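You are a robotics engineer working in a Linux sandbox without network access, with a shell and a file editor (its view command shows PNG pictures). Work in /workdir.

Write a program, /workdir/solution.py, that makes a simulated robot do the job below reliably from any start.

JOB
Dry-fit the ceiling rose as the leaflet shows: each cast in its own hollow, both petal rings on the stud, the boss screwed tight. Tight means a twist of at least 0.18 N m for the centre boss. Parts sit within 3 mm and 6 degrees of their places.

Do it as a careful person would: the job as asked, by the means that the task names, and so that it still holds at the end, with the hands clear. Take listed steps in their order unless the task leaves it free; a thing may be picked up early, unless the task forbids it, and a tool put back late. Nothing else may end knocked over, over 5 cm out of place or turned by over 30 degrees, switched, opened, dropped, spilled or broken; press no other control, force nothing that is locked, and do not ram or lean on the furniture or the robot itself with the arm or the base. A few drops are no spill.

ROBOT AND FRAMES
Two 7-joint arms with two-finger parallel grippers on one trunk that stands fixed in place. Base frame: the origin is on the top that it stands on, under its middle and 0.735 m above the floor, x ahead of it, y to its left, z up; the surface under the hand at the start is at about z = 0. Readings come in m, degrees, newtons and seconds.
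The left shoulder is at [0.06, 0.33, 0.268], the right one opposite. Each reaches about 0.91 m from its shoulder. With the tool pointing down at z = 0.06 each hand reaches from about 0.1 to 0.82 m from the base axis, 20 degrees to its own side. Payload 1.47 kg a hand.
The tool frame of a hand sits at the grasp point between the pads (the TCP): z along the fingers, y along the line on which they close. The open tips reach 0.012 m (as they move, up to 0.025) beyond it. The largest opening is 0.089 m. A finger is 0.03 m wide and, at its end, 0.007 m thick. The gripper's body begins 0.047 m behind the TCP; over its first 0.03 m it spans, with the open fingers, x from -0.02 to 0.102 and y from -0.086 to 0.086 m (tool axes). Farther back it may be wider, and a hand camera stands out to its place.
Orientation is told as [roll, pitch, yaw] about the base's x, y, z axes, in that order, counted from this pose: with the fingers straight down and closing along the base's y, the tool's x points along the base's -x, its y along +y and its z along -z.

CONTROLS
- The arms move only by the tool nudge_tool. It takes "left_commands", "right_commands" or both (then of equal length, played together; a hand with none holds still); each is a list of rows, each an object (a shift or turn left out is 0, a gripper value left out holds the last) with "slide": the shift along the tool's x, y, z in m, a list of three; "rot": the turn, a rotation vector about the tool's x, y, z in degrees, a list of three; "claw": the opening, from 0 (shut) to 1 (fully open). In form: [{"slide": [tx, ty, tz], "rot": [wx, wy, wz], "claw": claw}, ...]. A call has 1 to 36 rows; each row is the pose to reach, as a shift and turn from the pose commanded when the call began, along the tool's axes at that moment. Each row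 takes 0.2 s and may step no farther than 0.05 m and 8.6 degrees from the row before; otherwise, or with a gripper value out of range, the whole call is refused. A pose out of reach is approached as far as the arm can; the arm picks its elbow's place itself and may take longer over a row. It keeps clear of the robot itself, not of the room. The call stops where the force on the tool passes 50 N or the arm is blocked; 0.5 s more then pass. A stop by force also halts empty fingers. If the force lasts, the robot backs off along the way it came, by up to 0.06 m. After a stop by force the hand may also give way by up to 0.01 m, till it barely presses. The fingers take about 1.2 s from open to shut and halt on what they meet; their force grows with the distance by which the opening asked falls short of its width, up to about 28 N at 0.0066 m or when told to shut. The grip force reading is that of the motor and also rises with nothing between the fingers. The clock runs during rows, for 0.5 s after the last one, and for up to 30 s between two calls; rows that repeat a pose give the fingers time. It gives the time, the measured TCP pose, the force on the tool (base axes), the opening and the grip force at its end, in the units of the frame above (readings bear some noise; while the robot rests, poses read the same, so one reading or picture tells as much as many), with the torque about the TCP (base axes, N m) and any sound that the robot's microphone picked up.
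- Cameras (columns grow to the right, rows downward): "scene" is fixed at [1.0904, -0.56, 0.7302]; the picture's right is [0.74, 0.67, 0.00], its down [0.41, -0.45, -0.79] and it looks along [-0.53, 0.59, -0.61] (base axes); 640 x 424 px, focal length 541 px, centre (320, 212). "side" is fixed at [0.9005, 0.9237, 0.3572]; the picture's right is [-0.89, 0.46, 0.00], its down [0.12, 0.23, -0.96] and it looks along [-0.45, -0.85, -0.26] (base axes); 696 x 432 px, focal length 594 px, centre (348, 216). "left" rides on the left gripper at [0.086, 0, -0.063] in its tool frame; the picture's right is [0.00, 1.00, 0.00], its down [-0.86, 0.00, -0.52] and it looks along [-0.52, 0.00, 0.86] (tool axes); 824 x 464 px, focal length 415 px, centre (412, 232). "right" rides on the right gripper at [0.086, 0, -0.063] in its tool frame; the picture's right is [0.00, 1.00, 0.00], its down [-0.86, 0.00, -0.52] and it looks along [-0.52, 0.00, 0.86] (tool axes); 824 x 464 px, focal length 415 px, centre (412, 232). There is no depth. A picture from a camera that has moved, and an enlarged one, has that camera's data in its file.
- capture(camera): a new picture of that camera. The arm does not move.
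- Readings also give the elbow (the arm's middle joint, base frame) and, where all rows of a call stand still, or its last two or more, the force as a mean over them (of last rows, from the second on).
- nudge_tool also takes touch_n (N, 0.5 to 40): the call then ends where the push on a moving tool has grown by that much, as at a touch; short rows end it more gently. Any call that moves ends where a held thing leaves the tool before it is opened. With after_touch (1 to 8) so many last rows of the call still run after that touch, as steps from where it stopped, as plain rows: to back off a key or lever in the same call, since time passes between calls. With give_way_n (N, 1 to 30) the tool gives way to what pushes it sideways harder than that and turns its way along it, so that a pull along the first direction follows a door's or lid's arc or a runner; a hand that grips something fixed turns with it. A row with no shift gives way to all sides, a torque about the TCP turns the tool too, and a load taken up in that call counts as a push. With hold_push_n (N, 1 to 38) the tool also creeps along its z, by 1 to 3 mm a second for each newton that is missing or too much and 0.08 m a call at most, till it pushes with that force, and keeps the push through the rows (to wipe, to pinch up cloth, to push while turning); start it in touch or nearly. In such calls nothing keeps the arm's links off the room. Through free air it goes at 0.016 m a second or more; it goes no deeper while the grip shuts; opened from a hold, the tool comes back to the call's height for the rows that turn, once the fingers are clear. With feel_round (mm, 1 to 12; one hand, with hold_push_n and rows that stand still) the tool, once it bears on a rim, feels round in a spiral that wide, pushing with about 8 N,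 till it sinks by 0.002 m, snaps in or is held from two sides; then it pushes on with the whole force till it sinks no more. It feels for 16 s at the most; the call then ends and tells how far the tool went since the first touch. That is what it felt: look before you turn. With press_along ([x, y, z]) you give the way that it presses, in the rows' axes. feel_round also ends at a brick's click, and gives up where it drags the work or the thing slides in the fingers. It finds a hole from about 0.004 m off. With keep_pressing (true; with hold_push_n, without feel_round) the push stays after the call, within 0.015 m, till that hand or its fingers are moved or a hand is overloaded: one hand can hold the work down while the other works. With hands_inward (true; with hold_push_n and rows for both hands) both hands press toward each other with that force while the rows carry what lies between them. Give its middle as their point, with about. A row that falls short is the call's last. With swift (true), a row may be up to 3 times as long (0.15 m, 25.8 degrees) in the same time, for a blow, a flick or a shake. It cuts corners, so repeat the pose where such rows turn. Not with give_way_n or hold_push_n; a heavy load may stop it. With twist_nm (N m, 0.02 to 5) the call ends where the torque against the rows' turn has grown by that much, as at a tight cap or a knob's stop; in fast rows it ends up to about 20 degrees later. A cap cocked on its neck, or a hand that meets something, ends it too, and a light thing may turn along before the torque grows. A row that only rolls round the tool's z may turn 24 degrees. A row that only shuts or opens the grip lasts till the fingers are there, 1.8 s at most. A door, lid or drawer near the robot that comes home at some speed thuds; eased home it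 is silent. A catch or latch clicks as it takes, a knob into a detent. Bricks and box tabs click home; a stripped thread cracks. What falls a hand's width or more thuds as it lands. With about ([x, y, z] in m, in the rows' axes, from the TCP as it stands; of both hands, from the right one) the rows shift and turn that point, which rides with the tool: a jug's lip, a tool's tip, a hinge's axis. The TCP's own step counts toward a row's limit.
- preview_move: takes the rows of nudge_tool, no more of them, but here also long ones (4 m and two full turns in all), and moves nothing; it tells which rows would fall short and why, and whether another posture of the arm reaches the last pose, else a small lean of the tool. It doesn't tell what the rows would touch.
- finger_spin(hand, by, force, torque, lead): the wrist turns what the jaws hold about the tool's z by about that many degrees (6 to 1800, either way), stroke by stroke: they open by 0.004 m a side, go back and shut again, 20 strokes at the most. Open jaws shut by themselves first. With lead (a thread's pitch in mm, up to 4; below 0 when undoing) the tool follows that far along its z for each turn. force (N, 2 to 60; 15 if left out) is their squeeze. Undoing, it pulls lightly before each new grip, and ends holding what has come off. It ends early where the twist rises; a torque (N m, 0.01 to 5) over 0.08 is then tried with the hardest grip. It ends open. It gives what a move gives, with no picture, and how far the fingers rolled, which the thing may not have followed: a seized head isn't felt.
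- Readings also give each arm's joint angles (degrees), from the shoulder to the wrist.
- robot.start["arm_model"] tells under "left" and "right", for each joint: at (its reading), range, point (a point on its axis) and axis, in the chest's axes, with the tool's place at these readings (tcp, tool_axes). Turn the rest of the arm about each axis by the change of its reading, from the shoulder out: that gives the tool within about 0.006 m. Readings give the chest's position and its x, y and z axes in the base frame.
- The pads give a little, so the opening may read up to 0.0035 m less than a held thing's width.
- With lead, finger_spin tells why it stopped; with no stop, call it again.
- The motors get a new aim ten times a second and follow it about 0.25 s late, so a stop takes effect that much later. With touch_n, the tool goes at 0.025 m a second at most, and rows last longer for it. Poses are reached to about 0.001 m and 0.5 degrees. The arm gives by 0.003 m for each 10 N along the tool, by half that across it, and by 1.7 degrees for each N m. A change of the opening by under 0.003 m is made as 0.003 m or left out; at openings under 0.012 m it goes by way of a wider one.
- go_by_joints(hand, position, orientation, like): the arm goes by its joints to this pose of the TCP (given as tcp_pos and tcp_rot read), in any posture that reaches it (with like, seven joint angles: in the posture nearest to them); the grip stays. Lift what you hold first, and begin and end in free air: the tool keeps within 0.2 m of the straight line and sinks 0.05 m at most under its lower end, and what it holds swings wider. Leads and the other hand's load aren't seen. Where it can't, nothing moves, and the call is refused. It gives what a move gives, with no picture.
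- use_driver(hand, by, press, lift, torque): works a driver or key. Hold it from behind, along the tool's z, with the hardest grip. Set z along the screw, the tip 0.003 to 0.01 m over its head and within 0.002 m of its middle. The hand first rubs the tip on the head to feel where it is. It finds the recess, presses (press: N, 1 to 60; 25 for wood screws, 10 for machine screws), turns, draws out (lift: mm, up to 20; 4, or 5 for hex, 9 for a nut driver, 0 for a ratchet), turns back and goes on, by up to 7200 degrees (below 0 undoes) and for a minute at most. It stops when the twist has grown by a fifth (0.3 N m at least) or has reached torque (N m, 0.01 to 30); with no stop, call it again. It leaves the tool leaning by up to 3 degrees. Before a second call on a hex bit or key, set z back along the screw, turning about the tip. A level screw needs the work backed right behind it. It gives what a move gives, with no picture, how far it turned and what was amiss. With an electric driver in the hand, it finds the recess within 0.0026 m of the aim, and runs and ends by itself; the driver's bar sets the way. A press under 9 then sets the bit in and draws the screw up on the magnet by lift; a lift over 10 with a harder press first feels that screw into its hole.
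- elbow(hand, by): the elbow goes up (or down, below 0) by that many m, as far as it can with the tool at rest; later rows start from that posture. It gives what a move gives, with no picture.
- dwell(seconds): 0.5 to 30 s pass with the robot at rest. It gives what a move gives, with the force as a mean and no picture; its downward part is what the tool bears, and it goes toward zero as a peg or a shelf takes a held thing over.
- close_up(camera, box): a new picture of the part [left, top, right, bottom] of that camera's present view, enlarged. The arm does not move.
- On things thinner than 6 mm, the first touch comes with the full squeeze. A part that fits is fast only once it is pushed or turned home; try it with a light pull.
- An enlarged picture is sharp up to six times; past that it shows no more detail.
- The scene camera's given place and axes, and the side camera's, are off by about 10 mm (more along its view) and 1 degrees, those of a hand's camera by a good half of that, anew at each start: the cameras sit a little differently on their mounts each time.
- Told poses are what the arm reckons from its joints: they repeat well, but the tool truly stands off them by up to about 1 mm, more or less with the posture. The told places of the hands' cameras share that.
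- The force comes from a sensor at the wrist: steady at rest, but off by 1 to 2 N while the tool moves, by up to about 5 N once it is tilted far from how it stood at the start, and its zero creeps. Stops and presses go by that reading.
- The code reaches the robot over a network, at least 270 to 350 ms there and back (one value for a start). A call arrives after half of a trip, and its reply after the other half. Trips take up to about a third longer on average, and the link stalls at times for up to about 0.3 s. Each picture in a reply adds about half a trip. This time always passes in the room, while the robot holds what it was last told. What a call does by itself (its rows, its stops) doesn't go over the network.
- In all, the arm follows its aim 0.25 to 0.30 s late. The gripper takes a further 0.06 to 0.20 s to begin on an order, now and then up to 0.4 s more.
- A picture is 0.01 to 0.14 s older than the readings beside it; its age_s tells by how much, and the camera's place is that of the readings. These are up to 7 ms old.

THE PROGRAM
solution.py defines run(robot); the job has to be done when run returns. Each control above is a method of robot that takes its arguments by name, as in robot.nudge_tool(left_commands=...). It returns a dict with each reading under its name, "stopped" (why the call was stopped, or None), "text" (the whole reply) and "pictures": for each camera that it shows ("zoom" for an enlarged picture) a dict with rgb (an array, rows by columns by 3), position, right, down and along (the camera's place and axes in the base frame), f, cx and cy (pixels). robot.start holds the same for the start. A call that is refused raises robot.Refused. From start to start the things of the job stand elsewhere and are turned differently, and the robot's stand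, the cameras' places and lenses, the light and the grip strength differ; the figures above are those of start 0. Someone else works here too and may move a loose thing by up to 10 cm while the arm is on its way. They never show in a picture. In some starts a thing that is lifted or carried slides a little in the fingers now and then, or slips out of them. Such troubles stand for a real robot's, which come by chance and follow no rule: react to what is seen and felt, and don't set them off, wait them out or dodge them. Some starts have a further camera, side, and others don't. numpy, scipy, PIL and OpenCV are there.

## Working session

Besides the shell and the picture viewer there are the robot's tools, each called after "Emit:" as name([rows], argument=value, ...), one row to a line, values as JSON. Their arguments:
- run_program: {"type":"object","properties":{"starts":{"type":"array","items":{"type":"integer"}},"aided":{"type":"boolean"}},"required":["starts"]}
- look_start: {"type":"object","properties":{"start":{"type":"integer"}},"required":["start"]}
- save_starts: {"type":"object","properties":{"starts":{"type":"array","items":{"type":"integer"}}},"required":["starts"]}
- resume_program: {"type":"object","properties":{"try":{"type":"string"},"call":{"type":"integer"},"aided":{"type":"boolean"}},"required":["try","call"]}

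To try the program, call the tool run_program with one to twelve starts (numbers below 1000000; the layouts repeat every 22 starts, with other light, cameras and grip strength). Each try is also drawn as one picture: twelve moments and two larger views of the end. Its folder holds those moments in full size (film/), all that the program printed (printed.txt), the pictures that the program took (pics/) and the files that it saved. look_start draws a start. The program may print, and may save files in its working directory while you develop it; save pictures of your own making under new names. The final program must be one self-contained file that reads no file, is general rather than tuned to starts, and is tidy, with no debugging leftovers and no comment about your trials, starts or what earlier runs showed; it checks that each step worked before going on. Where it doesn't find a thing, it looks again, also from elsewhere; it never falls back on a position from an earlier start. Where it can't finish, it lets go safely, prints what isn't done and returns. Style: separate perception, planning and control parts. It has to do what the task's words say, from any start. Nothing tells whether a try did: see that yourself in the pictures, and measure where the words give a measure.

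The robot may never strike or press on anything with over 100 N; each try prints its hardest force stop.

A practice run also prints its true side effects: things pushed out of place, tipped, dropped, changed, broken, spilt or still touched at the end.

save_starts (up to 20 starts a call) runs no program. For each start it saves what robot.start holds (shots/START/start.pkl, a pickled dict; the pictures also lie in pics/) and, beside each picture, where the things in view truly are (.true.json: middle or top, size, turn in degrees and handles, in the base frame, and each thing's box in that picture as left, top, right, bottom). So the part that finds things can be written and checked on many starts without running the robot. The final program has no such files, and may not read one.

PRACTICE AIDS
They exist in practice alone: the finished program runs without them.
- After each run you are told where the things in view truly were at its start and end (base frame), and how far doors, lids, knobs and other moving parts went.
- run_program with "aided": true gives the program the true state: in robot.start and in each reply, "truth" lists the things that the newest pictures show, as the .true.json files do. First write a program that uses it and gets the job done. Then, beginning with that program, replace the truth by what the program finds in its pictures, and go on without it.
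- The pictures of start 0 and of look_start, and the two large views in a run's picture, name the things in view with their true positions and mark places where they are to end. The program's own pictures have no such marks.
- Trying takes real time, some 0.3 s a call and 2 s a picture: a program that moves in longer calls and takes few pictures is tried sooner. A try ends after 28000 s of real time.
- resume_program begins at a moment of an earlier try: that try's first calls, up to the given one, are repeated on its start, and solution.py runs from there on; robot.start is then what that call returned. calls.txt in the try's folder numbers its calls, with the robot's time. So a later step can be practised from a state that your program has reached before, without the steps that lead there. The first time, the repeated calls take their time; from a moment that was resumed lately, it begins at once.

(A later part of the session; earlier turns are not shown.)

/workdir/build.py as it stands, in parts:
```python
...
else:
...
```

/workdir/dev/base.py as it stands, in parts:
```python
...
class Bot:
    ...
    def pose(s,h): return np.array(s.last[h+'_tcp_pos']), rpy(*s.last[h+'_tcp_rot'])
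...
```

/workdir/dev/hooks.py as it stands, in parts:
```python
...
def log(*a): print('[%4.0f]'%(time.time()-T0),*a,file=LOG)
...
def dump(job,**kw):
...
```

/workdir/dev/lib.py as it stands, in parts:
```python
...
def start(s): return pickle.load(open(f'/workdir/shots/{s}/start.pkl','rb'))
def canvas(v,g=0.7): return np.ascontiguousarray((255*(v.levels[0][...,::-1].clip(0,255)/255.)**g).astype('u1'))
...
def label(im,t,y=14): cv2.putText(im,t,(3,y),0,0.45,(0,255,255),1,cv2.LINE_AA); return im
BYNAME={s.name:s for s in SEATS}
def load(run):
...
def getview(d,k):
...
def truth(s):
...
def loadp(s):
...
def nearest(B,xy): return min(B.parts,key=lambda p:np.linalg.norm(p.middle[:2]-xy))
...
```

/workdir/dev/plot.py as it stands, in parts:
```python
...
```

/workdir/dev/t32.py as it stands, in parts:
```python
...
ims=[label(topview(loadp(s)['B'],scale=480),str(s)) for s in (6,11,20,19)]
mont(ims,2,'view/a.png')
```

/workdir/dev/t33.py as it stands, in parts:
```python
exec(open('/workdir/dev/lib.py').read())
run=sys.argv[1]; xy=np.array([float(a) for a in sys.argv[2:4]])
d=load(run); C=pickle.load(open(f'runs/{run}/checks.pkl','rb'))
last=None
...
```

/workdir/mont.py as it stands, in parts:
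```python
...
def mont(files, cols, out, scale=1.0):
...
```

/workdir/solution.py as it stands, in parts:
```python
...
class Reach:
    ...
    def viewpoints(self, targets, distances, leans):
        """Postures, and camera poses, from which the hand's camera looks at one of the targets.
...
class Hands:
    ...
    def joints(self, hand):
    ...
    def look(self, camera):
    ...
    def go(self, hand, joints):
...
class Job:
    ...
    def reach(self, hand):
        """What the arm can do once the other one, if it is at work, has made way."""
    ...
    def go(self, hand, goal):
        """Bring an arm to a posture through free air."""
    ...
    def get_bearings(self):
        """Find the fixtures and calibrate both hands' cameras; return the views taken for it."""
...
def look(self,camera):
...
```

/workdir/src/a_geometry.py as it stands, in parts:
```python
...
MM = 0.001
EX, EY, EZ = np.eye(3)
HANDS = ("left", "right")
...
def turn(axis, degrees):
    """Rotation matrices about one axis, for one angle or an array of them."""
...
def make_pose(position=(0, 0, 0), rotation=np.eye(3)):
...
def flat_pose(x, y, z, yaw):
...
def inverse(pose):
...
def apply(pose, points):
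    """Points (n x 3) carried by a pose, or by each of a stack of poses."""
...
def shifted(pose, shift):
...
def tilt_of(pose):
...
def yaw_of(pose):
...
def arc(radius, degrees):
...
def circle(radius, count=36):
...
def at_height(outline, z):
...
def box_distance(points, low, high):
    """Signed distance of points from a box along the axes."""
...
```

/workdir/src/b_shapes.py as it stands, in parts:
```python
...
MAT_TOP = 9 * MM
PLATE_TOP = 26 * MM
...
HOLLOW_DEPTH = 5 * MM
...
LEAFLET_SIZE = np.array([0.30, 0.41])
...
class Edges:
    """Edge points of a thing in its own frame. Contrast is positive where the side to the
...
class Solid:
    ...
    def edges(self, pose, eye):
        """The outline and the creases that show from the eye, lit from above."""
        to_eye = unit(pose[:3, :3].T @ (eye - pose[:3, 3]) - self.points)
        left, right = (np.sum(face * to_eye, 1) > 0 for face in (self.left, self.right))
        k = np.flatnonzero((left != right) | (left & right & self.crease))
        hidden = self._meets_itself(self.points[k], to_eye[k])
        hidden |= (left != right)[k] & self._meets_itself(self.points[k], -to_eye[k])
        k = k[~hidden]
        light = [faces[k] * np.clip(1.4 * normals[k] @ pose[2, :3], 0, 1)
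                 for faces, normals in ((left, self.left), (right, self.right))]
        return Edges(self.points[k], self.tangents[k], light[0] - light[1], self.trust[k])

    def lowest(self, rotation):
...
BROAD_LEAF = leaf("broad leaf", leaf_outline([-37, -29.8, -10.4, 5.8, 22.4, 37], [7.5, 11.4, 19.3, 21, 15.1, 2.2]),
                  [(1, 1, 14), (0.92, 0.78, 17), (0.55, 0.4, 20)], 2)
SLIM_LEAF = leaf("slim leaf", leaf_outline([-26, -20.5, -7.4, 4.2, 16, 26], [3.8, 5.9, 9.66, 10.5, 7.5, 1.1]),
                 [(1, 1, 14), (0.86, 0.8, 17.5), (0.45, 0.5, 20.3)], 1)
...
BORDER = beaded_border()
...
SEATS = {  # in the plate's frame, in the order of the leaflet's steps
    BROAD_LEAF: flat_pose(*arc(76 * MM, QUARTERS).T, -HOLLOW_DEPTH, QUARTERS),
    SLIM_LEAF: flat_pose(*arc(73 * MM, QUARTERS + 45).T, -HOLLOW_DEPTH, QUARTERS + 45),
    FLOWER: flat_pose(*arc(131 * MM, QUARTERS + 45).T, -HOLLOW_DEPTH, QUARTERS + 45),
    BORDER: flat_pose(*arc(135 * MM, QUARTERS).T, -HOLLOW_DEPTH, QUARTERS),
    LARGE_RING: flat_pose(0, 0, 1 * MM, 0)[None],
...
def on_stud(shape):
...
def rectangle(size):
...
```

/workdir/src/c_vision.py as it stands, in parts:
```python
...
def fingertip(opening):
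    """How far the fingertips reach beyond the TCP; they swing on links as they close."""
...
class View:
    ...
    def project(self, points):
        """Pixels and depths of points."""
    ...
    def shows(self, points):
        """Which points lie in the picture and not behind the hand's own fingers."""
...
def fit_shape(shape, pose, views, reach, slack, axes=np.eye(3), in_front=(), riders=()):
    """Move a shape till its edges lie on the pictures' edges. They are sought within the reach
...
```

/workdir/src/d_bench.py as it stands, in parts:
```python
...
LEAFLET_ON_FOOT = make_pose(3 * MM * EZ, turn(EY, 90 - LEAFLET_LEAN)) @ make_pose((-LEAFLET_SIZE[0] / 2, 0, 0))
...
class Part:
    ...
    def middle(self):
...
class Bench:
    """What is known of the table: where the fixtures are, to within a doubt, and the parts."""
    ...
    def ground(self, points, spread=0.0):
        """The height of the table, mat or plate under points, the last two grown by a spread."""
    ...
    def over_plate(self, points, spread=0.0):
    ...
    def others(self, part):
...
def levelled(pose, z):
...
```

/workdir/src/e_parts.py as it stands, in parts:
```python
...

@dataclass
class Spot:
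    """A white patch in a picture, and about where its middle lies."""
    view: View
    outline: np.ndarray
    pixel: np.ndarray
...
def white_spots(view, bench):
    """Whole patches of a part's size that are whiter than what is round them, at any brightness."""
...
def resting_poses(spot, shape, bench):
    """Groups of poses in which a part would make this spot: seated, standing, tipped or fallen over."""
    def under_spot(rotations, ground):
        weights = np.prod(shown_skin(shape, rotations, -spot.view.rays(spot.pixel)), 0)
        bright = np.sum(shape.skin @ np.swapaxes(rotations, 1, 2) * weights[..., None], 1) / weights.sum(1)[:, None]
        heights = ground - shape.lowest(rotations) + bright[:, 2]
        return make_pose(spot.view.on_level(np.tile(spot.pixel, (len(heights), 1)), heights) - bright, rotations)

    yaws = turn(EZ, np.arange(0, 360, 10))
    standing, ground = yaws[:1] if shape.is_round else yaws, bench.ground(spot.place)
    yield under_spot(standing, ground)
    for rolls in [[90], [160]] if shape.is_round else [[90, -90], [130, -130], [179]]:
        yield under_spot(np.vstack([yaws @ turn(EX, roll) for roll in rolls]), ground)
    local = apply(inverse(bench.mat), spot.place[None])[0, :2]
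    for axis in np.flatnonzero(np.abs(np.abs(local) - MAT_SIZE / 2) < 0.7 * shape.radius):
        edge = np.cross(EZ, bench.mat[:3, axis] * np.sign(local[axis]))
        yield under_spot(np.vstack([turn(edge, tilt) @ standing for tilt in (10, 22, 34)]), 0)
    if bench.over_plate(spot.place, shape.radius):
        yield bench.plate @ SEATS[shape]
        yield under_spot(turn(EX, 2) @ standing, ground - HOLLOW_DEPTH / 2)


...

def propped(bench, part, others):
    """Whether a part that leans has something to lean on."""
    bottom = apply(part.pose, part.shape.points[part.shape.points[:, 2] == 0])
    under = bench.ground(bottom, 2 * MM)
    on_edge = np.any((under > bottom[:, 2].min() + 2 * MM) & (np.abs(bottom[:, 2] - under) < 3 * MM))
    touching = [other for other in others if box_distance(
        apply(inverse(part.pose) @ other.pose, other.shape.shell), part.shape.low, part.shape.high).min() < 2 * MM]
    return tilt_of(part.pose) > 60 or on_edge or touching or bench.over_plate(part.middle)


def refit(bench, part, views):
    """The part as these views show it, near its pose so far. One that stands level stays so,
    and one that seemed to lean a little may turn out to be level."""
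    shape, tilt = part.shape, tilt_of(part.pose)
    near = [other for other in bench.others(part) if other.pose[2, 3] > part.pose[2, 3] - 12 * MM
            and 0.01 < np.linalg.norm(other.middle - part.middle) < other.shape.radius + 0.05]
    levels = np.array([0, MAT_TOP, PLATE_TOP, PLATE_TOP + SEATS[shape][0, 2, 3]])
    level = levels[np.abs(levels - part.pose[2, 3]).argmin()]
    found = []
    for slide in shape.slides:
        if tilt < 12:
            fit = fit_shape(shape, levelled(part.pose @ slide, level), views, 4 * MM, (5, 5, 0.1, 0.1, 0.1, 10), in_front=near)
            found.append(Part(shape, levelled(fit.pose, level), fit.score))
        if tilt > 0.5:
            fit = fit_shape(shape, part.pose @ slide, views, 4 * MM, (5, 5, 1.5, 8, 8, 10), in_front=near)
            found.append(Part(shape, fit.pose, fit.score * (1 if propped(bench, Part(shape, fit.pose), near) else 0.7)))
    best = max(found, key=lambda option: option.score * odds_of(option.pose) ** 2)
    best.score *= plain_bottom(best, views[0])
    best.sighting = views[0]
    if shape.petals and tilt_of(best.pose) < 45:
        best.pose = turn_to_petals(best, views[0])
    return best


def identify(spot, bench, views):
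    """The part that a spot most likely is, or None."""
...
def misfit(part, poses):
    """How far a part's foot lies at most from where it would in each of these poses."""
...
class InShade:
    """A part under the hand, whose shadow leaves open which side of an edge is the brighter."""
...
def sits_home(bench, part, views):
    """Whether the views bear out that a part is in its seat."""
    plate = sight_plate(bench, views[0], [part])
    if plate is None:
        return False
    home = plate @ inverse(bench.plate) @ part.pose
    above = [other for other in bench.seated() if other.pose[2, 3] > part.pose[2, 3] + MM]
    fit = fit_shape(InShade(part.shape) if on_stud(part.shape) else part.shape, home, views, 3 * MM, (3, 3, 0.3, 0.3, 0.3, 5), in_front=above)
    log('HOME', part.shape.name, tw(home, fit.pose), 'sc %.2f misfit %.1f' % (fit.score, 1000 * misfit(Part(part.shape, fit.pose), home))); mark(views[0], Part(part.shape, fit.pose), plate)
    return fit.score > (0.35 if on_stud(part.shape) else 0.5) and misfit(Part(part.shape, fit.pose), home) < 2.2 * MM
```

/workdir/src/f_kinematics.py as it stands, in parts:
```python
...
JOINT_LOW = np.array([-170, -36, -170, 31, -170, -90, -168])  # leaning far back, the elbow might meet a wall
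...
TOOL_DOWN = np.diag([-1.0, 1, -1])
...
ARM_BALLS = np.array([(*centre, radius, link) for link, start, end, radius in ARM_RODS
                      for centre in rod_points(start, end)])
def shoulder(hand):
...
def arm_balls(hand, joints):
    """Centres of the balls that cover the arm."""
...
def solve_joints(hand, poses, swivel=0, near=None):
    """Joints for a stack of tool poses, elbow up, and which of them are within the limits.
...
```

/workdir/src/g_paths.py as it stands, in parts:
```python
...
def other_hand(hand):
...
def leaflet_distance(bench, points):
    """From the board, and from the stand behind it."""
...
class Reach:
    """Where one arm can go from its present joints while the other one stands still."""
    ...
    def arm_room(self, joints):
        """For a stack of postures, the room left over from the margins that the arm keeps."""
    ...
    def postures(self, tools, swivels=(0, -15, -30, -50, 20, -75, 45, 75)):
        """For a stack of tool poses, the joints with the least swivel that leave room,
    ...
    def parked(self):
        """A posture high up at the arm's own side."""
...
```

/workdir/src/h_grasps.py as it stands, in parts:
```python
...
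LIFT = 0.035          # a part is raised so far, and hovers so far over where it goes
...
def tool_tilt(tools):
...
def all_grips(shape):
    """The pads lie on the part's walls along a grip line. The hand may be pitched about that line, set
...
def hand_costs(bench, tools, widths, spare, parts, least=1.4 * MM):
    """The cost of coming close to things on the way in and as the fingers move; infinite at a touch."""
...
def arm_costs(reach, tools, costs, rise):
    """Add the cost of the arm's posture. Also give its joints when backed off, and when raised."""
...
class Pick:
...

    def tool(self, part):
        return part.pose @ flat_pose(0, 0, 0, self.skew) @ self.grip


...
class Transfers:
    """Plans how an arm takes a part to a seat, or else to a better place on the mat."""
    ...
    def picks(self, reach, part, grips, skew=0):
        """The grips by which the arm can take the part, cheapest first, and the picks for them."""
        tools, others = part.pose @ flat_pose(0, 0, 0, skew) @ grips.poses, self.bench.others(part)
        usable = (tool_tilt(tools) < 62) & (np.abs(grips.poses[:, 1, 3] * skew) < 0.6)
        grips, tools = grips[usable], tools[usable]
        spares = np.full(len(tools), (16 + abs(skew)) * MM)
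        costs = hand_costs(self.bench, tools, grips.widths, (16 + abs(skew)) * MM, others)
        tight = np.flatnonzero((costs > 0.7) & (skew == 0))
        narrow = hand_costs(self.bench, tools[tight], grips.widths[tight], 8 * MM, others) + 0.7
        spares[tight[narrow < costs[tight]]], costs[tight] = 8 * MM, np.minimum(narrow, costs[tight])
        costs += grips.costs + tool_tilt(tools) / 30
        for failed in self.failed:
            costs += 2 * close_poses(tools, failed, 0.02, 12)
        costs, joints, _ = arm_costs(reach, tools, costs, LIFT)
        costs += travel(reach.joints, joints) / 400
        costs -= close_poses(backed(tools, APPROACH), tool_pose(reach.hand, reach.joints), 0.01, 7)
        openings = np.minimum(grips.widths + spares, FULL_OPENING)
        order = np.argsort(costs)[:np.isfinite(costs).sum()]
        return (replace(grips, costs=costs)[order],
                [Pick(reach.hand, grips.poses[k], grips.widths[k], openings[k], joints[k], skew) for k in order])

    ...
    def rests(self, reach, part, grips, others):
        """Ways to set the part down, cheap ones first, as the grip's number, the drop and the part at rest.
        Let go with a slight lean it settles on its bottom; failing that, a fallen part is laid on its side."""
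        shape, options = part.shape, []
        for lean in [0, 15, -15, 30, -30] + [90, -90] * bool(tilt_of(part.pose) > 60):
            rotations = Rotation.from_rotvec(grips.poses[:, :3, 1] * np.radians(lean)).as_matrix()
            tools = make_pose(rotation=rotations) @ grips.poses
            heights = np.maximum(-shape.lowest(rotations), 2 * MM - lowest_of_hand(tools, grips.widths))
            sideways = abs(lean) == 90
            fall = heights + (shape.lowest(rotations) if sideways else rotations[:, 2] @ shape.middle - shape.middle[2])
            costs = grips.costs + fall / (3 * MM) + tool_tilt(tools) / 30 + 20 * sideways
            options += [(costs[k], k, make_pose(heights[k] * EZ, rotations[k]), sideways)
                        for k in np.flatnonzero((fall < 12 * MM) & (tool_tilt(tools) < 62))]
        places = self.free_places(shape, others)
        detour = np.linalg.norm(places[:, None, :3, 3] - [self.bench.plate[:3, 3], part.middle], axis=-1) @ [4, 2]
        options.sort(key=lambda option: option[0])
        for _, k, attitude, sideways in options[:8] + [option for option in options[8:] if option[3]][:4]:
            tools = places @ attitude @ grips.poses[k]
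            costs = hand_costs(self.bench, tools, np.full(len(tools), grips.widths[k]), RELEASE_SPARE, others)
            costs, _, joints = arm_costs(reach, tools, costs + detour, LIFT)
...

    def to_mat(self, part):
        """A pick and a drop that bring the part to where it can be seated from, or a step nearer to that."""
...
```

```bash
cd /workdir && cat > dev/t34.py <<'E'
exec(open('/workdir/dev/lib.py').read())
run=sys.argv[1]; xy=np.array([float(a) for a in sys.argv[2:4]]); place=np.r_[xy,.02]
d=load(run); C=pickle.load(open(f'runs/{run}/checks.pkl','rb')); k=min(C)
B=Bench(C[k]['plate'],C[k]['mat'],C[k]['leaflet'],0.003,[Part(BYNAME[n],p,sc,se) for n,p,sc,se in C[k]['parts']])
n=min(m[0] for m in d['marks']); ims=[]
print(len(B.parts),[ (p.shape.name[:4],np.round(p.middle[:2],2)) for p in B.parts if p.shape is BORDER])
for i in range(1,n):
    v=getview(d,i)
    if not v.shows(place[None])[0]: continue
    im=canvas(v); sp=white_spots(v,B)
    for s in sp: cv2.polylines(im,[s.outline],1,(0,255,0))
    for s in sp:
        if np.linalg.norm(s.place[:2]-xy)<.05:
            b=identify(s,replace(B,parts=[]),[getview(d,j) if j!=i else v for j in range(1,n)]); print(i,s.place,b and (b.shape.name,b.middle,b.score,tilt_of(b.pose)))
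    cv2.circle(im,tuple(v.project(place)[0].astype(int)),6,(0,0,255))
    ims.append(cv2.resize(label(im,str(i)),None,fx=.7,fy=.7,interpolation=cv2.INTER_AREA))
mont(ims[:9],3,'view/a.png')
E
python dev/t34.py 026_start3 0.615 -0.335
```

```text
18 [('bead', array([ 0.48, -0.34])), ('bead', array([ 0.55, -0.34])), ('bead', array([ 0.41, -0.35]))]
6 [ 0.6139 -0.3057  0.021 ] ('slim leaf', array([ 0.6133, -0.3075,  0.0218]), np.float64(0.2194598621409602), np.float64(91.08995217527784))
```

View /workdir/view/a.png

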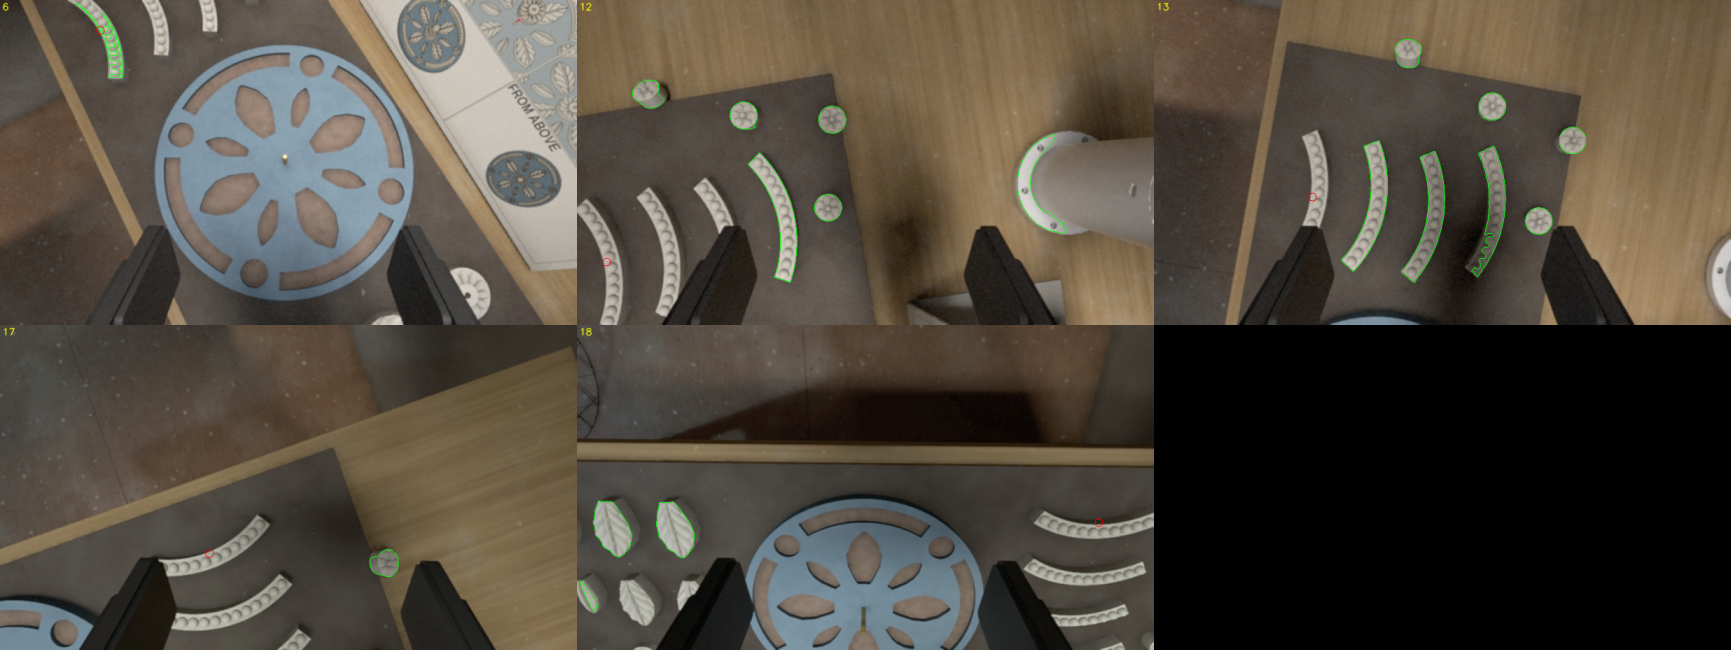

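```bash
cd /workdir && cat > dev/stats.py <<'E'
import sys,re,glob,numpy as np,collections
S=collections.defaultdict(list)
for r in sys.argv[1:]:
  for f in sorted(glob.glob(f'/workdir/runs/{r}_*/log.txt')):
    shape=None; L=[l for l in open(f) if '   #' not in l]; tilt=0
    for i,l in enumerate(L):
        if m:=re.search(r'PLAN ([a-z ]+) \[.*tilts (\d+) (\d+)',l): shape=m[1]; first=True; tilt=int(m[2])+int(m[3])
        if m:=re.search(r'plate fit ([\d.]+) (\d+)',l):
            k='hover' if 'HOVER' in L[min(i+1,len(L)-1)] else 'home'
            S['plate sc '+k].append(float(m[1])); S['plate n '+k].append(int(m[2]))
        if m:=re.search(r'SEEN.* sc ([\d.]+)',l): S['seen '+shape].append(float(m[1]))
        if m:=re.search(r'BETWEEN.* sc ([\d.]+)',l): S['between '+shape].append(float(m[1]))
        if m:=re.search(r'HOVER.* ([\d.]+)$',l): S['held '+shape].append(float(m[1]))
        if m:=re.search(r'HOME ([a-z ]+) \[.* sc ([\d.]+) misfit ([\d.]+)',l): S['home '+m[1]].append(float(m[2])); S['misfit '+m[1]].append(-float(m[3]))
        if m:=re.search(r'DOWN short ([-\d.]+)',l):
            if first: S['first-ok '+shape].append(float(m[1])<2)
            first=False
        if m:=re.search(r'FELT short ([-\d.]+) lateral \[ *([-\d.e]+) +([-\d.e]+)',l):
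            if float(m[1])<2: S['felt x '+shape].append(float(m[2]))
for k in sorted(S):
    v=np.array(S[k],float); print('%-28s n %3d mean %6.2f  low'%(k,len(v),v.mean()),np.sort(v)[:6] if 'first' not in k else '')
E
python dev/stats.py 026
```

```text
between beaded border        n  50 mean   0.87  low [0.74 0.75 0.77 0.8  0.8  0.81]
between boss                 n  14 mean   0.67  low [0.54 0.6  0.63 0.66 0.66 0.67]
between broad leaf           n  54 mean   0.78  low [0.2  0.5  0.67 0.68 0.73 0.73]
between flower               n  50 mean   0.78  low [0.34 0.66 0.68 0.71 0.71 0.72]
between large petal ring     n  11 mean   0.92  low [0.88 0.91 0.91 0.92 0.92 0.92]
between slim leaf            n  54 mean   0.77  low [0.2  0.34 0.47 0.66 0.66 0.68]
between small petal ring     n  11 mean   0.88  low [0.85 0.87 0.87 0.87 0.87 0.88]
felt x beaded border         n   9 mean   0.63  low [-0.6296 -0.0199  0.3555  0.4214  0.8346  0.8992]
felt x broad leaf            n   9 mean   0.37  low [-0.3951 -0.1479 -0.0364  0.3124  0.3474  0.5066]
felt x flower                n   5 mean   0.14  low [-0.3869 -0.1247  0.1736  0.2297  0.8098]
felt x slim leaf             n   9 mean   0.06  low [-0.4953 -0.4063 -0.2702 -0.0316 -0.0212  0.2619]
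first-ok beaded border       n  48 mean   0.73  low 
first-ok boss                n  11 mean   0.64  low 
first-ok broad leaf          n  51 mean   0.78  low 
first-ok flower              n  49 mean   0.76  low 
first-ok large petal ring    n  11 mean   0.91  low 
first-ok slim leaf           n  49 mean   0.80  low 
first-ok small petal ring    n  11 mean   0.91  low 
held beaded border           n  49 mean   0.83  low [0.29 0.69 0.7  0.78 0.81 0.81]
held boss                    n  12 mean   0.66  low [0.49 0.5  0.64 0.64 0.65 0.66]
held broad leaf              n  52 mean   0.73  low [0.49 0.5  0.6  0.64 0.65 0.67]
held flower                  n  49 mean   0.73  low [0.51 0.53 0.54 0.55 0.63 0.64]
held large petal ring        n  11 mean   0.81  low [0.77 0.77 0.78 0.8  0.8  0.8 ]
held slim leaf               n  49 mean   0.75  low [0.65 0.66 0.66 0.67 0.68 0.68]
held small petal ring        n  11 mean   0.77  low [0.74 0.74 0.74 0.75 0.75 0.76]
home beaded border           n  44 mean   0.87  low [0.72 0.73 0.75 0.79 0.8  0.81]
home boss                    n  22 mean   0.62  low [0.56 0.57 0.57 0.58 0.59 0.6 ]
home broad leaf              n  50 mean   0.70  low [0.5  0.52 0.54 0.55 0.56 0.58]
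home flower                  n  44 mean   0.70  low [0.52 0.54 0.55 0.56 0.59 0.6 ]
home large petal ring        n  11 mean   0.87  low [0.84 0.84 0.85 0.86 0.87 0.87]
home slim leaf               n  48 mean   0.77  low [0.56 0.59 0.6  0.63 0.67 0.68]
home small petal ring        n  11 mean   0.74  low [0.68 0.72 0.73 0.73 0.73 0.74]
misfit beaded border         n  44 mean  -0.80  low [-1.7 -1.5 -1.5 -1.3 -1.3 -1.2]
misfit boss                  n  22 mean  -0.55  low [-1.1 -1.1 -1.  -0.8 -0.7 -0.7]
misfit broad leaf            n  50 mean  -0.88  low [-2.4 -1.6 -1.3 -1.3 -1.2 -1.2]
misfit flower                n  44 mean  -0.65  low [-1.2 -1.2 -1.2 -1.1 -1.1 -1. ]
misfit large petal ring      n  11 mean  -0.72  low [-1.  -0.9 -0.9 -0.9 -0.9 -0.7]
misfit slim leaf             n  48 mean  -0.83  low [-3.5 -2.1 -1.3 -1.3 -1.3 -1.1]
misfit small petal ring      n  11 mean  -0.48  low [-0.9 -0.8 -0.7 -0.7 -0.5 -0.4]
plate n home                 n 241 mean 152.79  low [47. 47. 47. 48. 50. 50.]
plate n hover                n 233 mean 116.95  low [27. 29. 29. 29. 31. 31.]
plate sc home                n 241 mean   0.79  low [0.59 0.6  0.61 0.62 0.63 0.63]
plate sc hover               n 233 mean   0.80  low [0.55 0.56 0.57 0.57 0.58 0.58]
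seen beaded border           n  50 mean   0.85  low [0.57 0.67 0.68 0.72 0.74 0.76]
seen boss                    n  14 mean   0.72  low [0.63 0.67 0.69 0.7  0.7  0.71]
seen broad leaf              n  56 mean   0.73  low [0.58 0.58 0.58 0.59 0.61 0.62]
seen flower                  n  55 mean   0.72  low [0.46 0.49 0.49 0.53 0.58 0.59]
seen large petal ring        n  11 mean   0.77  low [0.64 0.68 0.69 0.7  0.72 0.75]
seen slim leaf               n  59 mean   0.79  low [0.1  0.63 0.66 0.67 0.67 0.67]
seen small petal ring        n  11 mean   0.77  low [0.62 0.66 0.68 0.7  0.76 0.79]
```

```bash
cd /workdir && python - <<'E'
p='src/b_shapes.py'; s=open(p).read()
s=s.replace('''        """The outline and the creases that show from the eye, lit from above."""
        to_eye''','''        """The outline and the creases that show from the eye, lit from above.
        Of a part that is down in a hollow, the plate hides the foot."""
        to_eye''')
s=s.replace('''        return Edges(self.points[k], self.tangents[k], light[0] - light[1], self.trust[k])
''','''        sunk = abs(pose[2, 3] - PLATE_TOP + HOLLOW_DEPTH) < 2.4 * MM and pose[2, 2] > 0.998
        points = np.maximum(self.points[k], (-1, -1, sunk * HOLLOW_DEPTH))
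        return Edges(points, self.tangents[k], light[0] - light[1], self.trust[k])
''')
open(p,'w').write(s)
E
cat > dev/t35.py <<'E'
exec(open('/workdir/dev/lib.py').read())
import re,collections
R=collections.defaultdict(list)
for run in sys.argv[1:]:
    d=load(run+'/'[:0]) if False else pickle.load(open(f'runs/{run}/dump.pkl','rb'))
    L=open(f'runs/{run}/log.txt').read().split('\n'); ids=[]
    for l in L:
        if m:=re.search(r'view (\d+) ',l): last=int(m[1])
        if m:=re.search(r'HOME .* sc ([\d.]+) misfit ([\d.]+)',l): ids.append((last,float(m[1]),float(m[2])))
    M={vid:(n,p,pl) for vid,n,p,pl in d['marks']}
    for vid,sc,mf in ids:
        n,p,pl=M[vid]; sh=BYNAME[n]
        if on_stud(sh): continue
        v=getview(d,vid); seats=pl@SEATS[sh]; home=seats[misfit(Part(sh,p),seats).argmin()]
        row=[sc,mf]
        for model in (sh,InShade(sh)):
            f=fit_shape(model,home,[v],3*MM,(3,3,.3,.3,.3,5)); row+=[f.score,1000*misfit(Part(sh,f.pose),home)]
        R[n].append(row)
for n,r in R.items():
    r=np.array(r); print(n,len(r),'mean',np.round(r.mean(0),2),'worst',np.round([r[:,0].min(),r[:,1].max(),r[:,2].min(),r[:,3].max(),r[:,4].min(),r[:,5].max()],2))
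E
python dev/t35.py 026_start{1,3,4,5,9,10,12,13,15,16,17}
```

```text
broad leaf 45 mean [0.71 0.89 0.71 0.83 0.75 0.81] worst [0.55 2.4  0.56 1.91 0.64 1.37]
slim leaf 45 mean [0.77 0.82 0.77 0.8  0.74 0.81] worst [0.56 3.5  0.57 1.5  0.62 1.51]
flower 44 mean [0.7  0.65 0.7  0.67 0.72 0.71] worst [0.52 1.2  0.53 1.19 0.63 1.32]
beaded border 44 mean [0.87 0.8  0.87 0.82 0.83 0.94] worst [0.72 1.7  0.72 1.71 0.73 1.72]
```

```bash
cd /workdir && python - <<'E'
p='src/e_parts.py'; s=open(p).read()
a=s.index('def propped('); b=s.index('def refit(')
s=s[:a]+'''def fit_leaning(bench, shape, start, views, others):
    """A part that does not stand level, as the views show it. It has to rest on something,
    and unless it has fallen over it needs an edge, the plate or another part to lean on."""
    fit = fit_shape(shape, start, views, 4 * MM, (5, 5, 1.5, 8, 8, 10), in_front=others)
    corners, middle = apply(fit.pose, shape.corners), apply(fit.pose, shape.middle[None])[0]
    on_plate = bench.over_plate(corners).any()
    on_parts = any(box_distance(apply(inverse(fit.pose) @ other.pose, other.shape.shell), shape.low, shape.high).min() < 2 * MM
                   for other in others)
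    height = np.min(corners[:, 2] - bench.ground(corners, -2 * MM))
    rise = np.clip(height, -HOLLOW_DEPTH * on_plate, 0.03 * on_parts) - height
    if abs(rise) > 0.3 * MM:
        sight = middle - views[0].eye
        fit = fit_shape(shape, shifted(fit.pose, rise * sight / sight[2]), views, 2 * MM, (3, 3, 0.1, 1, 1, 3), in_front=others)
    bottom = apply(fit.pose, shape.points[shape.points[:, 2] == 0])
    under = bench.ground(bottom, 2 * MM)
    on_edge = np.any((under > max(bottom[:, 2].min(), 0) + 2 * MM) & (np.abs(bottom[:, 2] - under) < 3 * MM))
    return Part(shape, fit.pose, fit.score * (1 if on_plate or on_parts or on_edge or tilt_of(fit.pose) > 75 else 0.7))


'''+s[b:]
s=s.replace('''            fit = fit_shape(shape, part.pose @ slide, views, 4 * MM, (5, 5, 1.5, 8, 8, 10), in_front=near)
            found.append(Part(shape, fit.pose, fit.score * (1 if propped(bench, Part(shape, fit.pose), near) else 0.7)))
''','''            found.append(fit_leaning(bench, shape, part.pose @ slide, views, near))
''')
s=s.replace('''        yield under_spot(np.vstack([yaws @ turn(EX, roll) for roll in rolls]), ground)
''','''        yield under_spot(np.vstack([yaws @ turn(EX, roll) for roll in rolls]), ground)
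    if shape in (BROAD_LEAF, SLIM_LEAF):
        yield under_spot(yaws @ turn(EY, -90), ground)
''')
s=s.replace("fit_shape(InShade(part.shape) if on_stud(part.shape) else part.shape, home,","fit_shape(InShade(part.shape), home,")
s=s.replace("fit.score > (0.35 if on_stud(part.shape) else 0.5) and","fit.score > 0.48 and")
open(p,'w').write(s)

p='src/h_grasps.py'; s=open(p).read()
s=s.replace('''    def tool(self, part):
        return part.pose @ flat_pose(0, 0, 0, self.skew) @ self.grip
''','''    def tool(self, part):
        return gripped_pose(part, self.skew) @ self.grip
''')
s=s.replace('''@dataclass
class Pick:
    """A grip, the opening to come in with and the posture to come in from. With a skew the
    fingers come down askew on the part, and turn it into the grip as they close."""
''','''def gripped_pose(part, skew):
    """With a skew the fingers come down level but askew, and turn the part into the grip as they close."""
    return levelled(part.pose, part.pose[2, 3]) @ flat_pose(0, 0, 0, skew) if skew else part.pose


@dataclass
class Pick:
    """A grip, the opening to come in with and the posture to come in from."""
''')
s=s.replace('''        tools, others = part.pose @ flat_pose(0, 0, 0, skew) @ grips.poses, self.bench.others(part)
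''','''        tools, others = gripped_pose(part, skew) @ grips.poses, self.bench.others(part)
''')
s=s.replace('''        tight = np.flatnonzero((costs > 0.7) & (skew == 0))
''','''        if skew:
            costs += hand_costs(self.bench, tools, grips.widths + spares, 0, [part], 3 * MM)
        tight = np.flatnonzero((costs > 0.7) & (skew == 0))
''')
s=s.replace('''            costs = grips.costs + fall / (3 * MM) + tool_tilt(tools) / 30 + 20 * sideways
            options += [(costs[k], k, make_pose(heights[k] * EZ, rotations[k]), sideways)
                        for k in np.flatnonzero((fall < 12 * MM) & (tool_tilt(tools) < 62))]
''','''            on_end = (np.abs(rotations[:, 2, 0]) > 0.9) & (not shape.is_round)
            costs = grips.costs + fall / (3 * MM) + tool_tilt(tools) / 30 + 20 * sideways
            options += [(costs[k], k, make_pose(heights[k] * EZ, rotations[k]), sideways)
                        for k in np.flatnonzero((fall < 12 * MM) & (tool_tilt(tools) < 62) & ~on_end)]
''')
open(p,'w').write(s)
E
cat > dev/t36.py <<'E'
exec(open('/workdir/dev/lib.py').read()); exec(open('/workdir/dev/plot.py').read())
d=loadp(6); B=d['B']; p=nearest(B,np.array([.925,-.417])); B.parts=[p]
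print(p.middle,tilt_of(p.pose),p.pose[:3,3],[ (t['centre'],t['tilt'],t['yaw']) for t in truth(6) if np.linalg.norm(np.array(t['centre'])-p.middle)<.02])
J=d['joints']; J['left']=Reach(B,'left',J['left'],J['right']).parked()
R=[Reach(B,h,J[h],J[other_hand(h)]) for h in HANDS]; T=Transfers(B,R)
for skew in (0,20,-20,35,-35,50,-50):
    g,pk=T.picks(R[1],p,all_grips(BORDER),skew); print(skew,len(pk),[(round(float(tool_tilt(k.tool(p)))),round(c,1),k.opening,np.round(k.joints)) for k,c in zip(pk[:2],g.costs)])
t=time.time(); r=T.to_mat(p); print(r and (r[0].skew,r[1].pose[:3,3]),time.time()-t)
E
python dev/t36.py; python - <<'E'
import pickle; d=pickle.load(open('/workdir/shots/6/start.pkl','rb')); print([j['range'] for j in d['arm_model']['right']['joints']] if 'joints' in d['arm_model']['right'] else d['arm_model']['right'].keys())
E
```

```text
[ 0.9256 -0.4178  0.0167] 4.008009447877954 [ 0.9193 -0.4115  0.0061] [([0.925, -0.417, 0.019], 0, 136.0)]
0 0 []
20 0 []
-20 0 []
35 0 []
-35 0 []
50 0 []
-50 0 []
None 2.3343074321746826
dict_keys(['at', 'range', 'point', 'axis', 'slides', 'tcp', 'tool_axes'])
```

```bash
cd /workdir && cat >> dev/t36.py <<'E'
print(start(6)['arm_model']['right']['range'])
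p.pose=levelled(p.pose,MAT_TOP); G=all_grips(BORDER); rc=R[1]
for skew in (20,-20,35,-35,50,-50,65,-65):
    tools=gripped_pose(p,skew)@G.poses; ok=(tool_tilt(tools)<62)
    j,s=solve_joints('right',tools[ok]); g=G[ok]; t=tools[ok]
    print(skew,'solved',s.sum(),sorted({(round(float(tool_tilt(a))),round(b[1,3]*1000)) for a,b in zip(t[s],g.poses[s])}))
    if s.any():
        g,t=g[s],t[s]; sp=(16+abs(skew))*MM
        print('   hand',np.isfinite(hand_costs(B,t,g.widths,sp,[])).sum(),'own',np.isfinite(hand_costs(B,t,g.widths+sp,0,[p],3*MM)).sum(),'arm',np.isfinite(arm_costs(rc,t,np.zeros(len(t)),LIFT)[0]).sum(), 'room',np.round(rc.arm_room(j[s]).max(),3), np.round(j[s][0]))
E
python dev/t36.py | tail -n +10
```

```text
[[-175.0, 175.0], [-116.0, 118.0], [-175.0, 175.0], [-3.0, 181.0], [-175.0, 175.0], [-95.0, 178.0], [-175.0, 175.0]]
20 solved 0 []
-20 solved 12 [(60, 29), (60, 32), (60, 34), (60, 37), (60, 40), (60, 43)]
   hand 2 own 2 arm 0 room -0.035 [ -14.   80.    0.   39.   76.   42. -101.]
35 solved 0 []
-35 solved 96 [(30, 57), (30, 58), (30, 74), (30, 75), (30, 76), (45, 5), (45, 8), (45, 13), (45, 15), (45, 23), (45, 24), (45, 26), (45, 32), (45, 34), (45, 39), (45, 42), (45, 44), (45, 50), (45, 52), (45, 57), (45, 59), (45, 62), (45, 64), (45, 69), (45, 71), (45, 76), (45, 78), (60, 29), (60, 32), (60, 34), (60, 37), (60, 40), (60, 43), (60, 47), (60, 50), (60, 52), (60, 55), (60, 58), (60, 61), (60, 66), (60, 69), (60, 71), (60, 74), (60, 76), (60, 79)]
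   hand 14 own 2 arm 0 room -0.014 [-11.  79.   0.  32.  25.  47. -52.]
50 solved 0 []
-50 solved 141 [(20, 72), (20, 73), (20, 74), (30, 37), (30, 38), (30, 39), (30, 40), (30, 46), (30, 48), (30, 49), (30, 55), (30, 57), (30, 58), (30, 59), (30, 65), (30, 67), (30, 68), (30, 74), (30, 75), (30, 76), (45, 5), (45, 8), (45, 13), (45, 15), (45, 23), (45, 24), (45, 26), (45, 32), (45, 34), (45, 39), (45, 42), (45, 44), (45, 50), (45, 52), (45, 57), (45, 59), (45, 62), (45, 64), (45, 69), (45, 71), (45, 76), (45, 78), (60, 29), (60, 32), (60, 34), (60, 37), (60, 40), (60, 43), (60, 47), (60, 50), (60, 52), (60, 55), (60, 58), (60, 61), (60, 66), (60, 69), (60, 71), (60, 74), (60, 76), (60, 79)]
   hand 34 own 29 arm 46 room -0.001 [ -9.  76.   0.  34.  13.  54. -37.]
65 solved 0 []
-65 solved 135 [(20, 63), (20, 64), (20, 72), (20, 73), (20, 74), (30, 30), (30, 31), (30, 37), (30, 38), (30, 39), (30, 40), (30, 46), (30, 48), (30, 49), (30, 55), (30, 57), (30, 58), (30, 59), (30, 65), (30, 67), (30, 68), (30, 74), (30, 75), (30, 76), (45, 5), (45, 8), (45, 13), (45, 15), (45, 23), (45, 24), (45, 26), (45, 32), (45, 34), (45, 39), (45, 42), (45, 44), (45, 50), (45, 52), (45, 57), (45, 59), (45, 62), (45, 64), (45, 69), (45, 71), (45, 76), (45, 78), (60, 29), (60, 32), (60, 34), (60, 37), (60, 40), (60, 43), (60, 47), (60, 50), (60, 52), (60, 55), (60, 58), (60, 61), (60, 66), (60, 69), (60, 71), (60, 74), (60, 76), (60, 79)]
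   hand 36 own 59 arm 74 room 0.003 [ -6.  74.   0.  37.   6.  49. -16.]
```

```bash
cd /workdir && cat > dev/t37.py <<'E'
exec(open('/workdir/dev/lib.py').read()); exec(open('/workdir/dev/plot.py').read())
d=loadp(6); B=d['B']; p=nearest(B,np.array([.925,-.417])); B.parts=[p]; p.pose=levelled(p.pose,MAT_TOP)
J=d['joints']; J['left']=Reach(B,'left',J['left'],J['right']).parked(); rc=Reach(B,'right',J['right'],J['left'])
for ang in (0,8,16,25):
  for sgn in ((1,) if not ang else (1,-1)):
    pt=np.r_[arc(134.55,ang*sgn)-(135,0),0]*MM; w=apply(p.pose,pt[None])[0]; r=np.linalg.norm((w-shoulder('right'))[:2]); 
    tang=(yaw_of(p.pose)+ang*sgn+90+90)%180-90
    out=[]
    for pitch in (30,37,45,52):
        ok=[]
        for head in range(-70,40,5):
            R=turn(EZ,head)@turn(EY,-pitch)@TOOL_DOWN
            low=np.r_[w[:2],MAT_TOP+2*MM]; tip=fingertip(.019)
            corner=R@np.array([0.015,0,tip]); 
            if (R@np.array([-0.015,0,tip]))[2]<corner[2]: corner=R@np.array([-0.015,0,tip])
            T=make_pose(low-corner,R)[None]
            j,f=rc.postures(T); j0,s=solve_joints('right',T)
            if f[0]: ok.append(head)
        out.append((pitch,(min(ok),max(ok)) if ok else None))
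    print(ang*sgn,'r %.3f tangent %.0f'%(r,tang),out)
E
python dev/t37.py
```

```text
0 r 0.864 tangent 46 [(30, None), (37, None), (45, None), (52, None)]
8 r 0.853 tangent 54 [(30, None), (37, None), (45, None), (52, None)]
-8 r 0.876 tangent 38 [(30, None), (37, None), (45, None), (52, None)]
16 r 0.845 tangent 62 [(30, None), (37, None), (45, None), (52, (-35, 0))]
-16 r 0.891 tangent 30 [(30, None), (37, None), (45, None), (52, None)]
25 r 0.840 tangent 71 [(30, None), (37, None), (45, None), (52, (-40, 0))]
-25 r 0.909 tangent 21 [(30, None), (37, None), (45, None), (52, None)]
```

```bash
cd /workdir && cat > dev/t38.py <<'E'
exec(open('/workdir/dev/lib.py').read()); exec(open('/workdir/dev/plot.py').read())
d=loadp(6); B=d['B']; p=nearest(B,np.array([.925,-.417])); B.parts=[p]; p.pose=levelled(p.pose,MAT_TOP)
J=d['joints']; J['left']=Reach(B,'left',J['left'],J['right']).parked(); rc=Reach(B,'right',J['right'],J['left'])
print(apply(B.leaflet@LEAFLET_ON_FOOT,at_height(rectangle(LEAFLET_SIZE),0)), rc.turning_range)
for j2 in (66,70,74,78,82):
    row=[]
    for j1 in range(-24,12,4):
        j=np.array([[j1,j2,0,32,0,50,0.]]); c=arm_balls('right',j)[0]; g=leaflet_distance(B,c)-ARM_BALLS[:,3]; g[ARM_BALLS[:,4]==0]=1; k=g.argmin(); row.append('%4.0f(%d)'%(g[k]*1000,k))
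    print(j2,*row)
print(ARM_BALLS[10:22])
# reach of lower corner
JOINT_LOW[3]=20
for pitch in (30,37,45,52,60):
    for r in np.arange(.9,.8,-.002):
        head=-9; R=turn(EZ,head)@turn(EY,-pitch)@TOOL_DOWN; low=np.r_[shoulder('right')[:2]+arc(r,head),MAT_TOP+2*MM]
        corner=R@np.array([0.015,0,fingertip(0)]); T=make_pose(low-corner,R)[None]; j,s=solve_joints('right',T)
        if s[0]: print(pitch,round(r,3),np.round(j[0]),rc.arm_room(j)); break
E
python dev/t38.py
```

```text
[[ 0.434  -0.6624  0.2628]
 [ 0.5477 -0.5647  0.003 ]
 [ 0.2804 -0.2537  0.003 ]
 [ 0.1667 -0.3515  0.2628]] (np.float64(-66.0), np.float64(168.0))
66   -0(12)    1(13)   -1(13)   -1(13)   -1(13)    0(13)    3(13)    6(13)   10(13)
70   -8(12)   -6(13)   -8(13)   -9(13)   -8(13)   -7(13)   -4(13)   -0(13)    4(13)
74  -15(12)  -13(13)  -15(13)  -16(13)  -16(13)  -14(13)  -10(13)   -6(13)   -1(13)
78  -33(23)  -22(23)  -23(13)  -24(13)  -23(13)  -21(13)  -17(13)  -12(13)   -6(13)
82  -50(23)  -33(23)  -30(13)  -31(13)  -31(13)  -27(13)  -22(13)  -16(13)  -10(13)
[[-0.0135  0.08    0.0848  0.045   1.    ]
 [-0.012   0.08    0.118   0.045   1.    ]
 [ 0.      0.035   0.11    0.052   1.    ]
 [ 0.      0.      0.11    0.052   1.    ]
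 [ 0.      0.      0.15    0.05    1.    ]
 [ 0.      0.      0.17    0.05    1.    ]
 [ 0.      0.      0.19    0.05    1.    ]
 [ 0.      0.01   -0.07    0.048   2.    ]
 [ 0.0075  0.0175 -0.045   0.048   2.    ]
 [ 0.015   0.025  -0.02    0.048   2.    ]
 [ 0.0525  0.022   0.      0.05    2.    ]
 [ 0.0525  0.001   0.      0.05    2.    ]]
```

```bash
cd /workdir && python build.py dev && cat >> solution.py <<'E'
def _run(robot):
    job=Job(robot); job.get_bearings(); B=job.bench; H=job.hands
    corner=apply(B.leaflet@LEAFLET_ON_FOOT,at_height(rectangle(LEAFLET_SIZE),0))[3]; log('corner',corner)
    job.go('right',np.array([-8,55,0,55,0,50,0.]))
    job.active='left'; rc=job.reach('left')
    js,cams=rc.viewpoints([corner+0.02*EZ],[0.28,0.34],[75,85])
    log(len(js)); k=np.argmax(cams[:,0,2]*0+np.abs(cams[:,1,2])-0.002*np.abs(js[:,2])); log(js[k],cams[k])
    job.go('left',js[k])
    for j2 in (55,62,66,69,72,75,78):
        j=np.array([-8,j2,0,32+max(0,70-j2),0,50,0.]); g=(leaflet_distance(B,arm_balls('right',j))-ARM_BALLS[:,3])[ARM_BALLS[:,4]>0].min()
        stop=H.go('right',j); v=H.look('left'); H.look('scene'); log('STEP',j2,'model gap %.0f'%(g*1000),stop,H.joints('right'),v.id)
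        if stop: break
    H.go('right',np.array([-8,55,0,55,0,50,0.])); H.look('left'); H.look('scene')
E
```

```text
2188 lines
```

Emit:
run_program(starts=[6], aided=true)

```text
start 6: the program ran to its end; ended at 61 s after 40 calls; force stops 0; side effects: none; picture: runs/027_start6/film.png
truly, at the start (base frame, m): broad leaf cast middle [0.449, 0.046, 0.019], turned -132.0 degrees; slim leaf cast middle [0.352, 0.143, 0.019], turned -138.0 degrees; flower cast middle [0.919, -0.318, 0.019], turned 127.0 degrees; beaded border cast middle [0.813, -0.297, 0.019], turned -133.0 degrees; broad leaf cast middle [0.396, 0.099, 0.019], turned -139.0 degrees; slim leaf cast middle [0.339, 0.238, 0.019], turned 138.0 degrees; flower cast middle [0.569, -0.458, 0.019], turned 44.0 degrees; beaded border cast middle [0.765, -0.345, 0.019], turned -136.0 degrees; broad leaf cast middle [0.363, -0.049, 0.019], turned 165.0 degrees; slim leaf cast middle [0.281, 0.072, 0.019], turned -131.0 degrees; flower cast middle [0.651, -0.349, 0.019], turned 81.0 degrees; beaded border cast middle [0.925, -0.417, 0.019], turned 136.0 degrees; broad leaf cast middle [0.318, 0.021, 0.019], turned -130.0 degrees; slim leaf cast middle [0.116, -0.039, 0.01], turned 126.0 degrees; flower cast middle [0.786, -0.557, 0.019], turned -74.0 degrees; beaded border cast middle [0.648, -0.542, 0.019], turned 32.0 degrees
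truly, at the end (base frame, m): broad leaf cast middle [0.449, 0.046, 0.019], turned -132.0 degrees; slim leaf cast middle [0.352, 0.143, 0.019], turned -138.0 degrees; flower cast middle [0.919, -0.318, 0.019], turned 127.0 degrees; beaded border cast middle [0.813, -0.297, 0.019], turned -133.0 degrees; broad leaf cast middle [0.396, 0.099, 0.019], turned -139.0 degrees; slim leaf cast middle [0.339, 0.238, 0.019], turned 138.0 degrees; flower cast middle [0.569, -0.458, 0.019], turned 44.0 degrees; beaded border cast middle [0.765, -0.345, 0.019], turned -136.0 degrees; broad leaf cast middle [0.363, -0.049, 0.019], turned 165.0 degrees; slim leaf cast middle [0.281, 0.072, 0.019], turned -131.0 degrees; flower cast middle [0.651, -0.349, 0.019], turned 81.0 degrees; beaded border cast middle [0.925, -0.417, 0.019], turned 136.0 degrees; broad leaf cast middle [0.318, 0.021, 0.019], turned -130.0 degrees; slim leaf cast middle [0.116, -0.039, 0.01], turned 126.0 degrees; flower cast middle [0.786, -0.557, 0.019], turned -74.0 degrees; beaded border cast middle [0.648, -0.542, 0.019], turned 32.0 degrees
```

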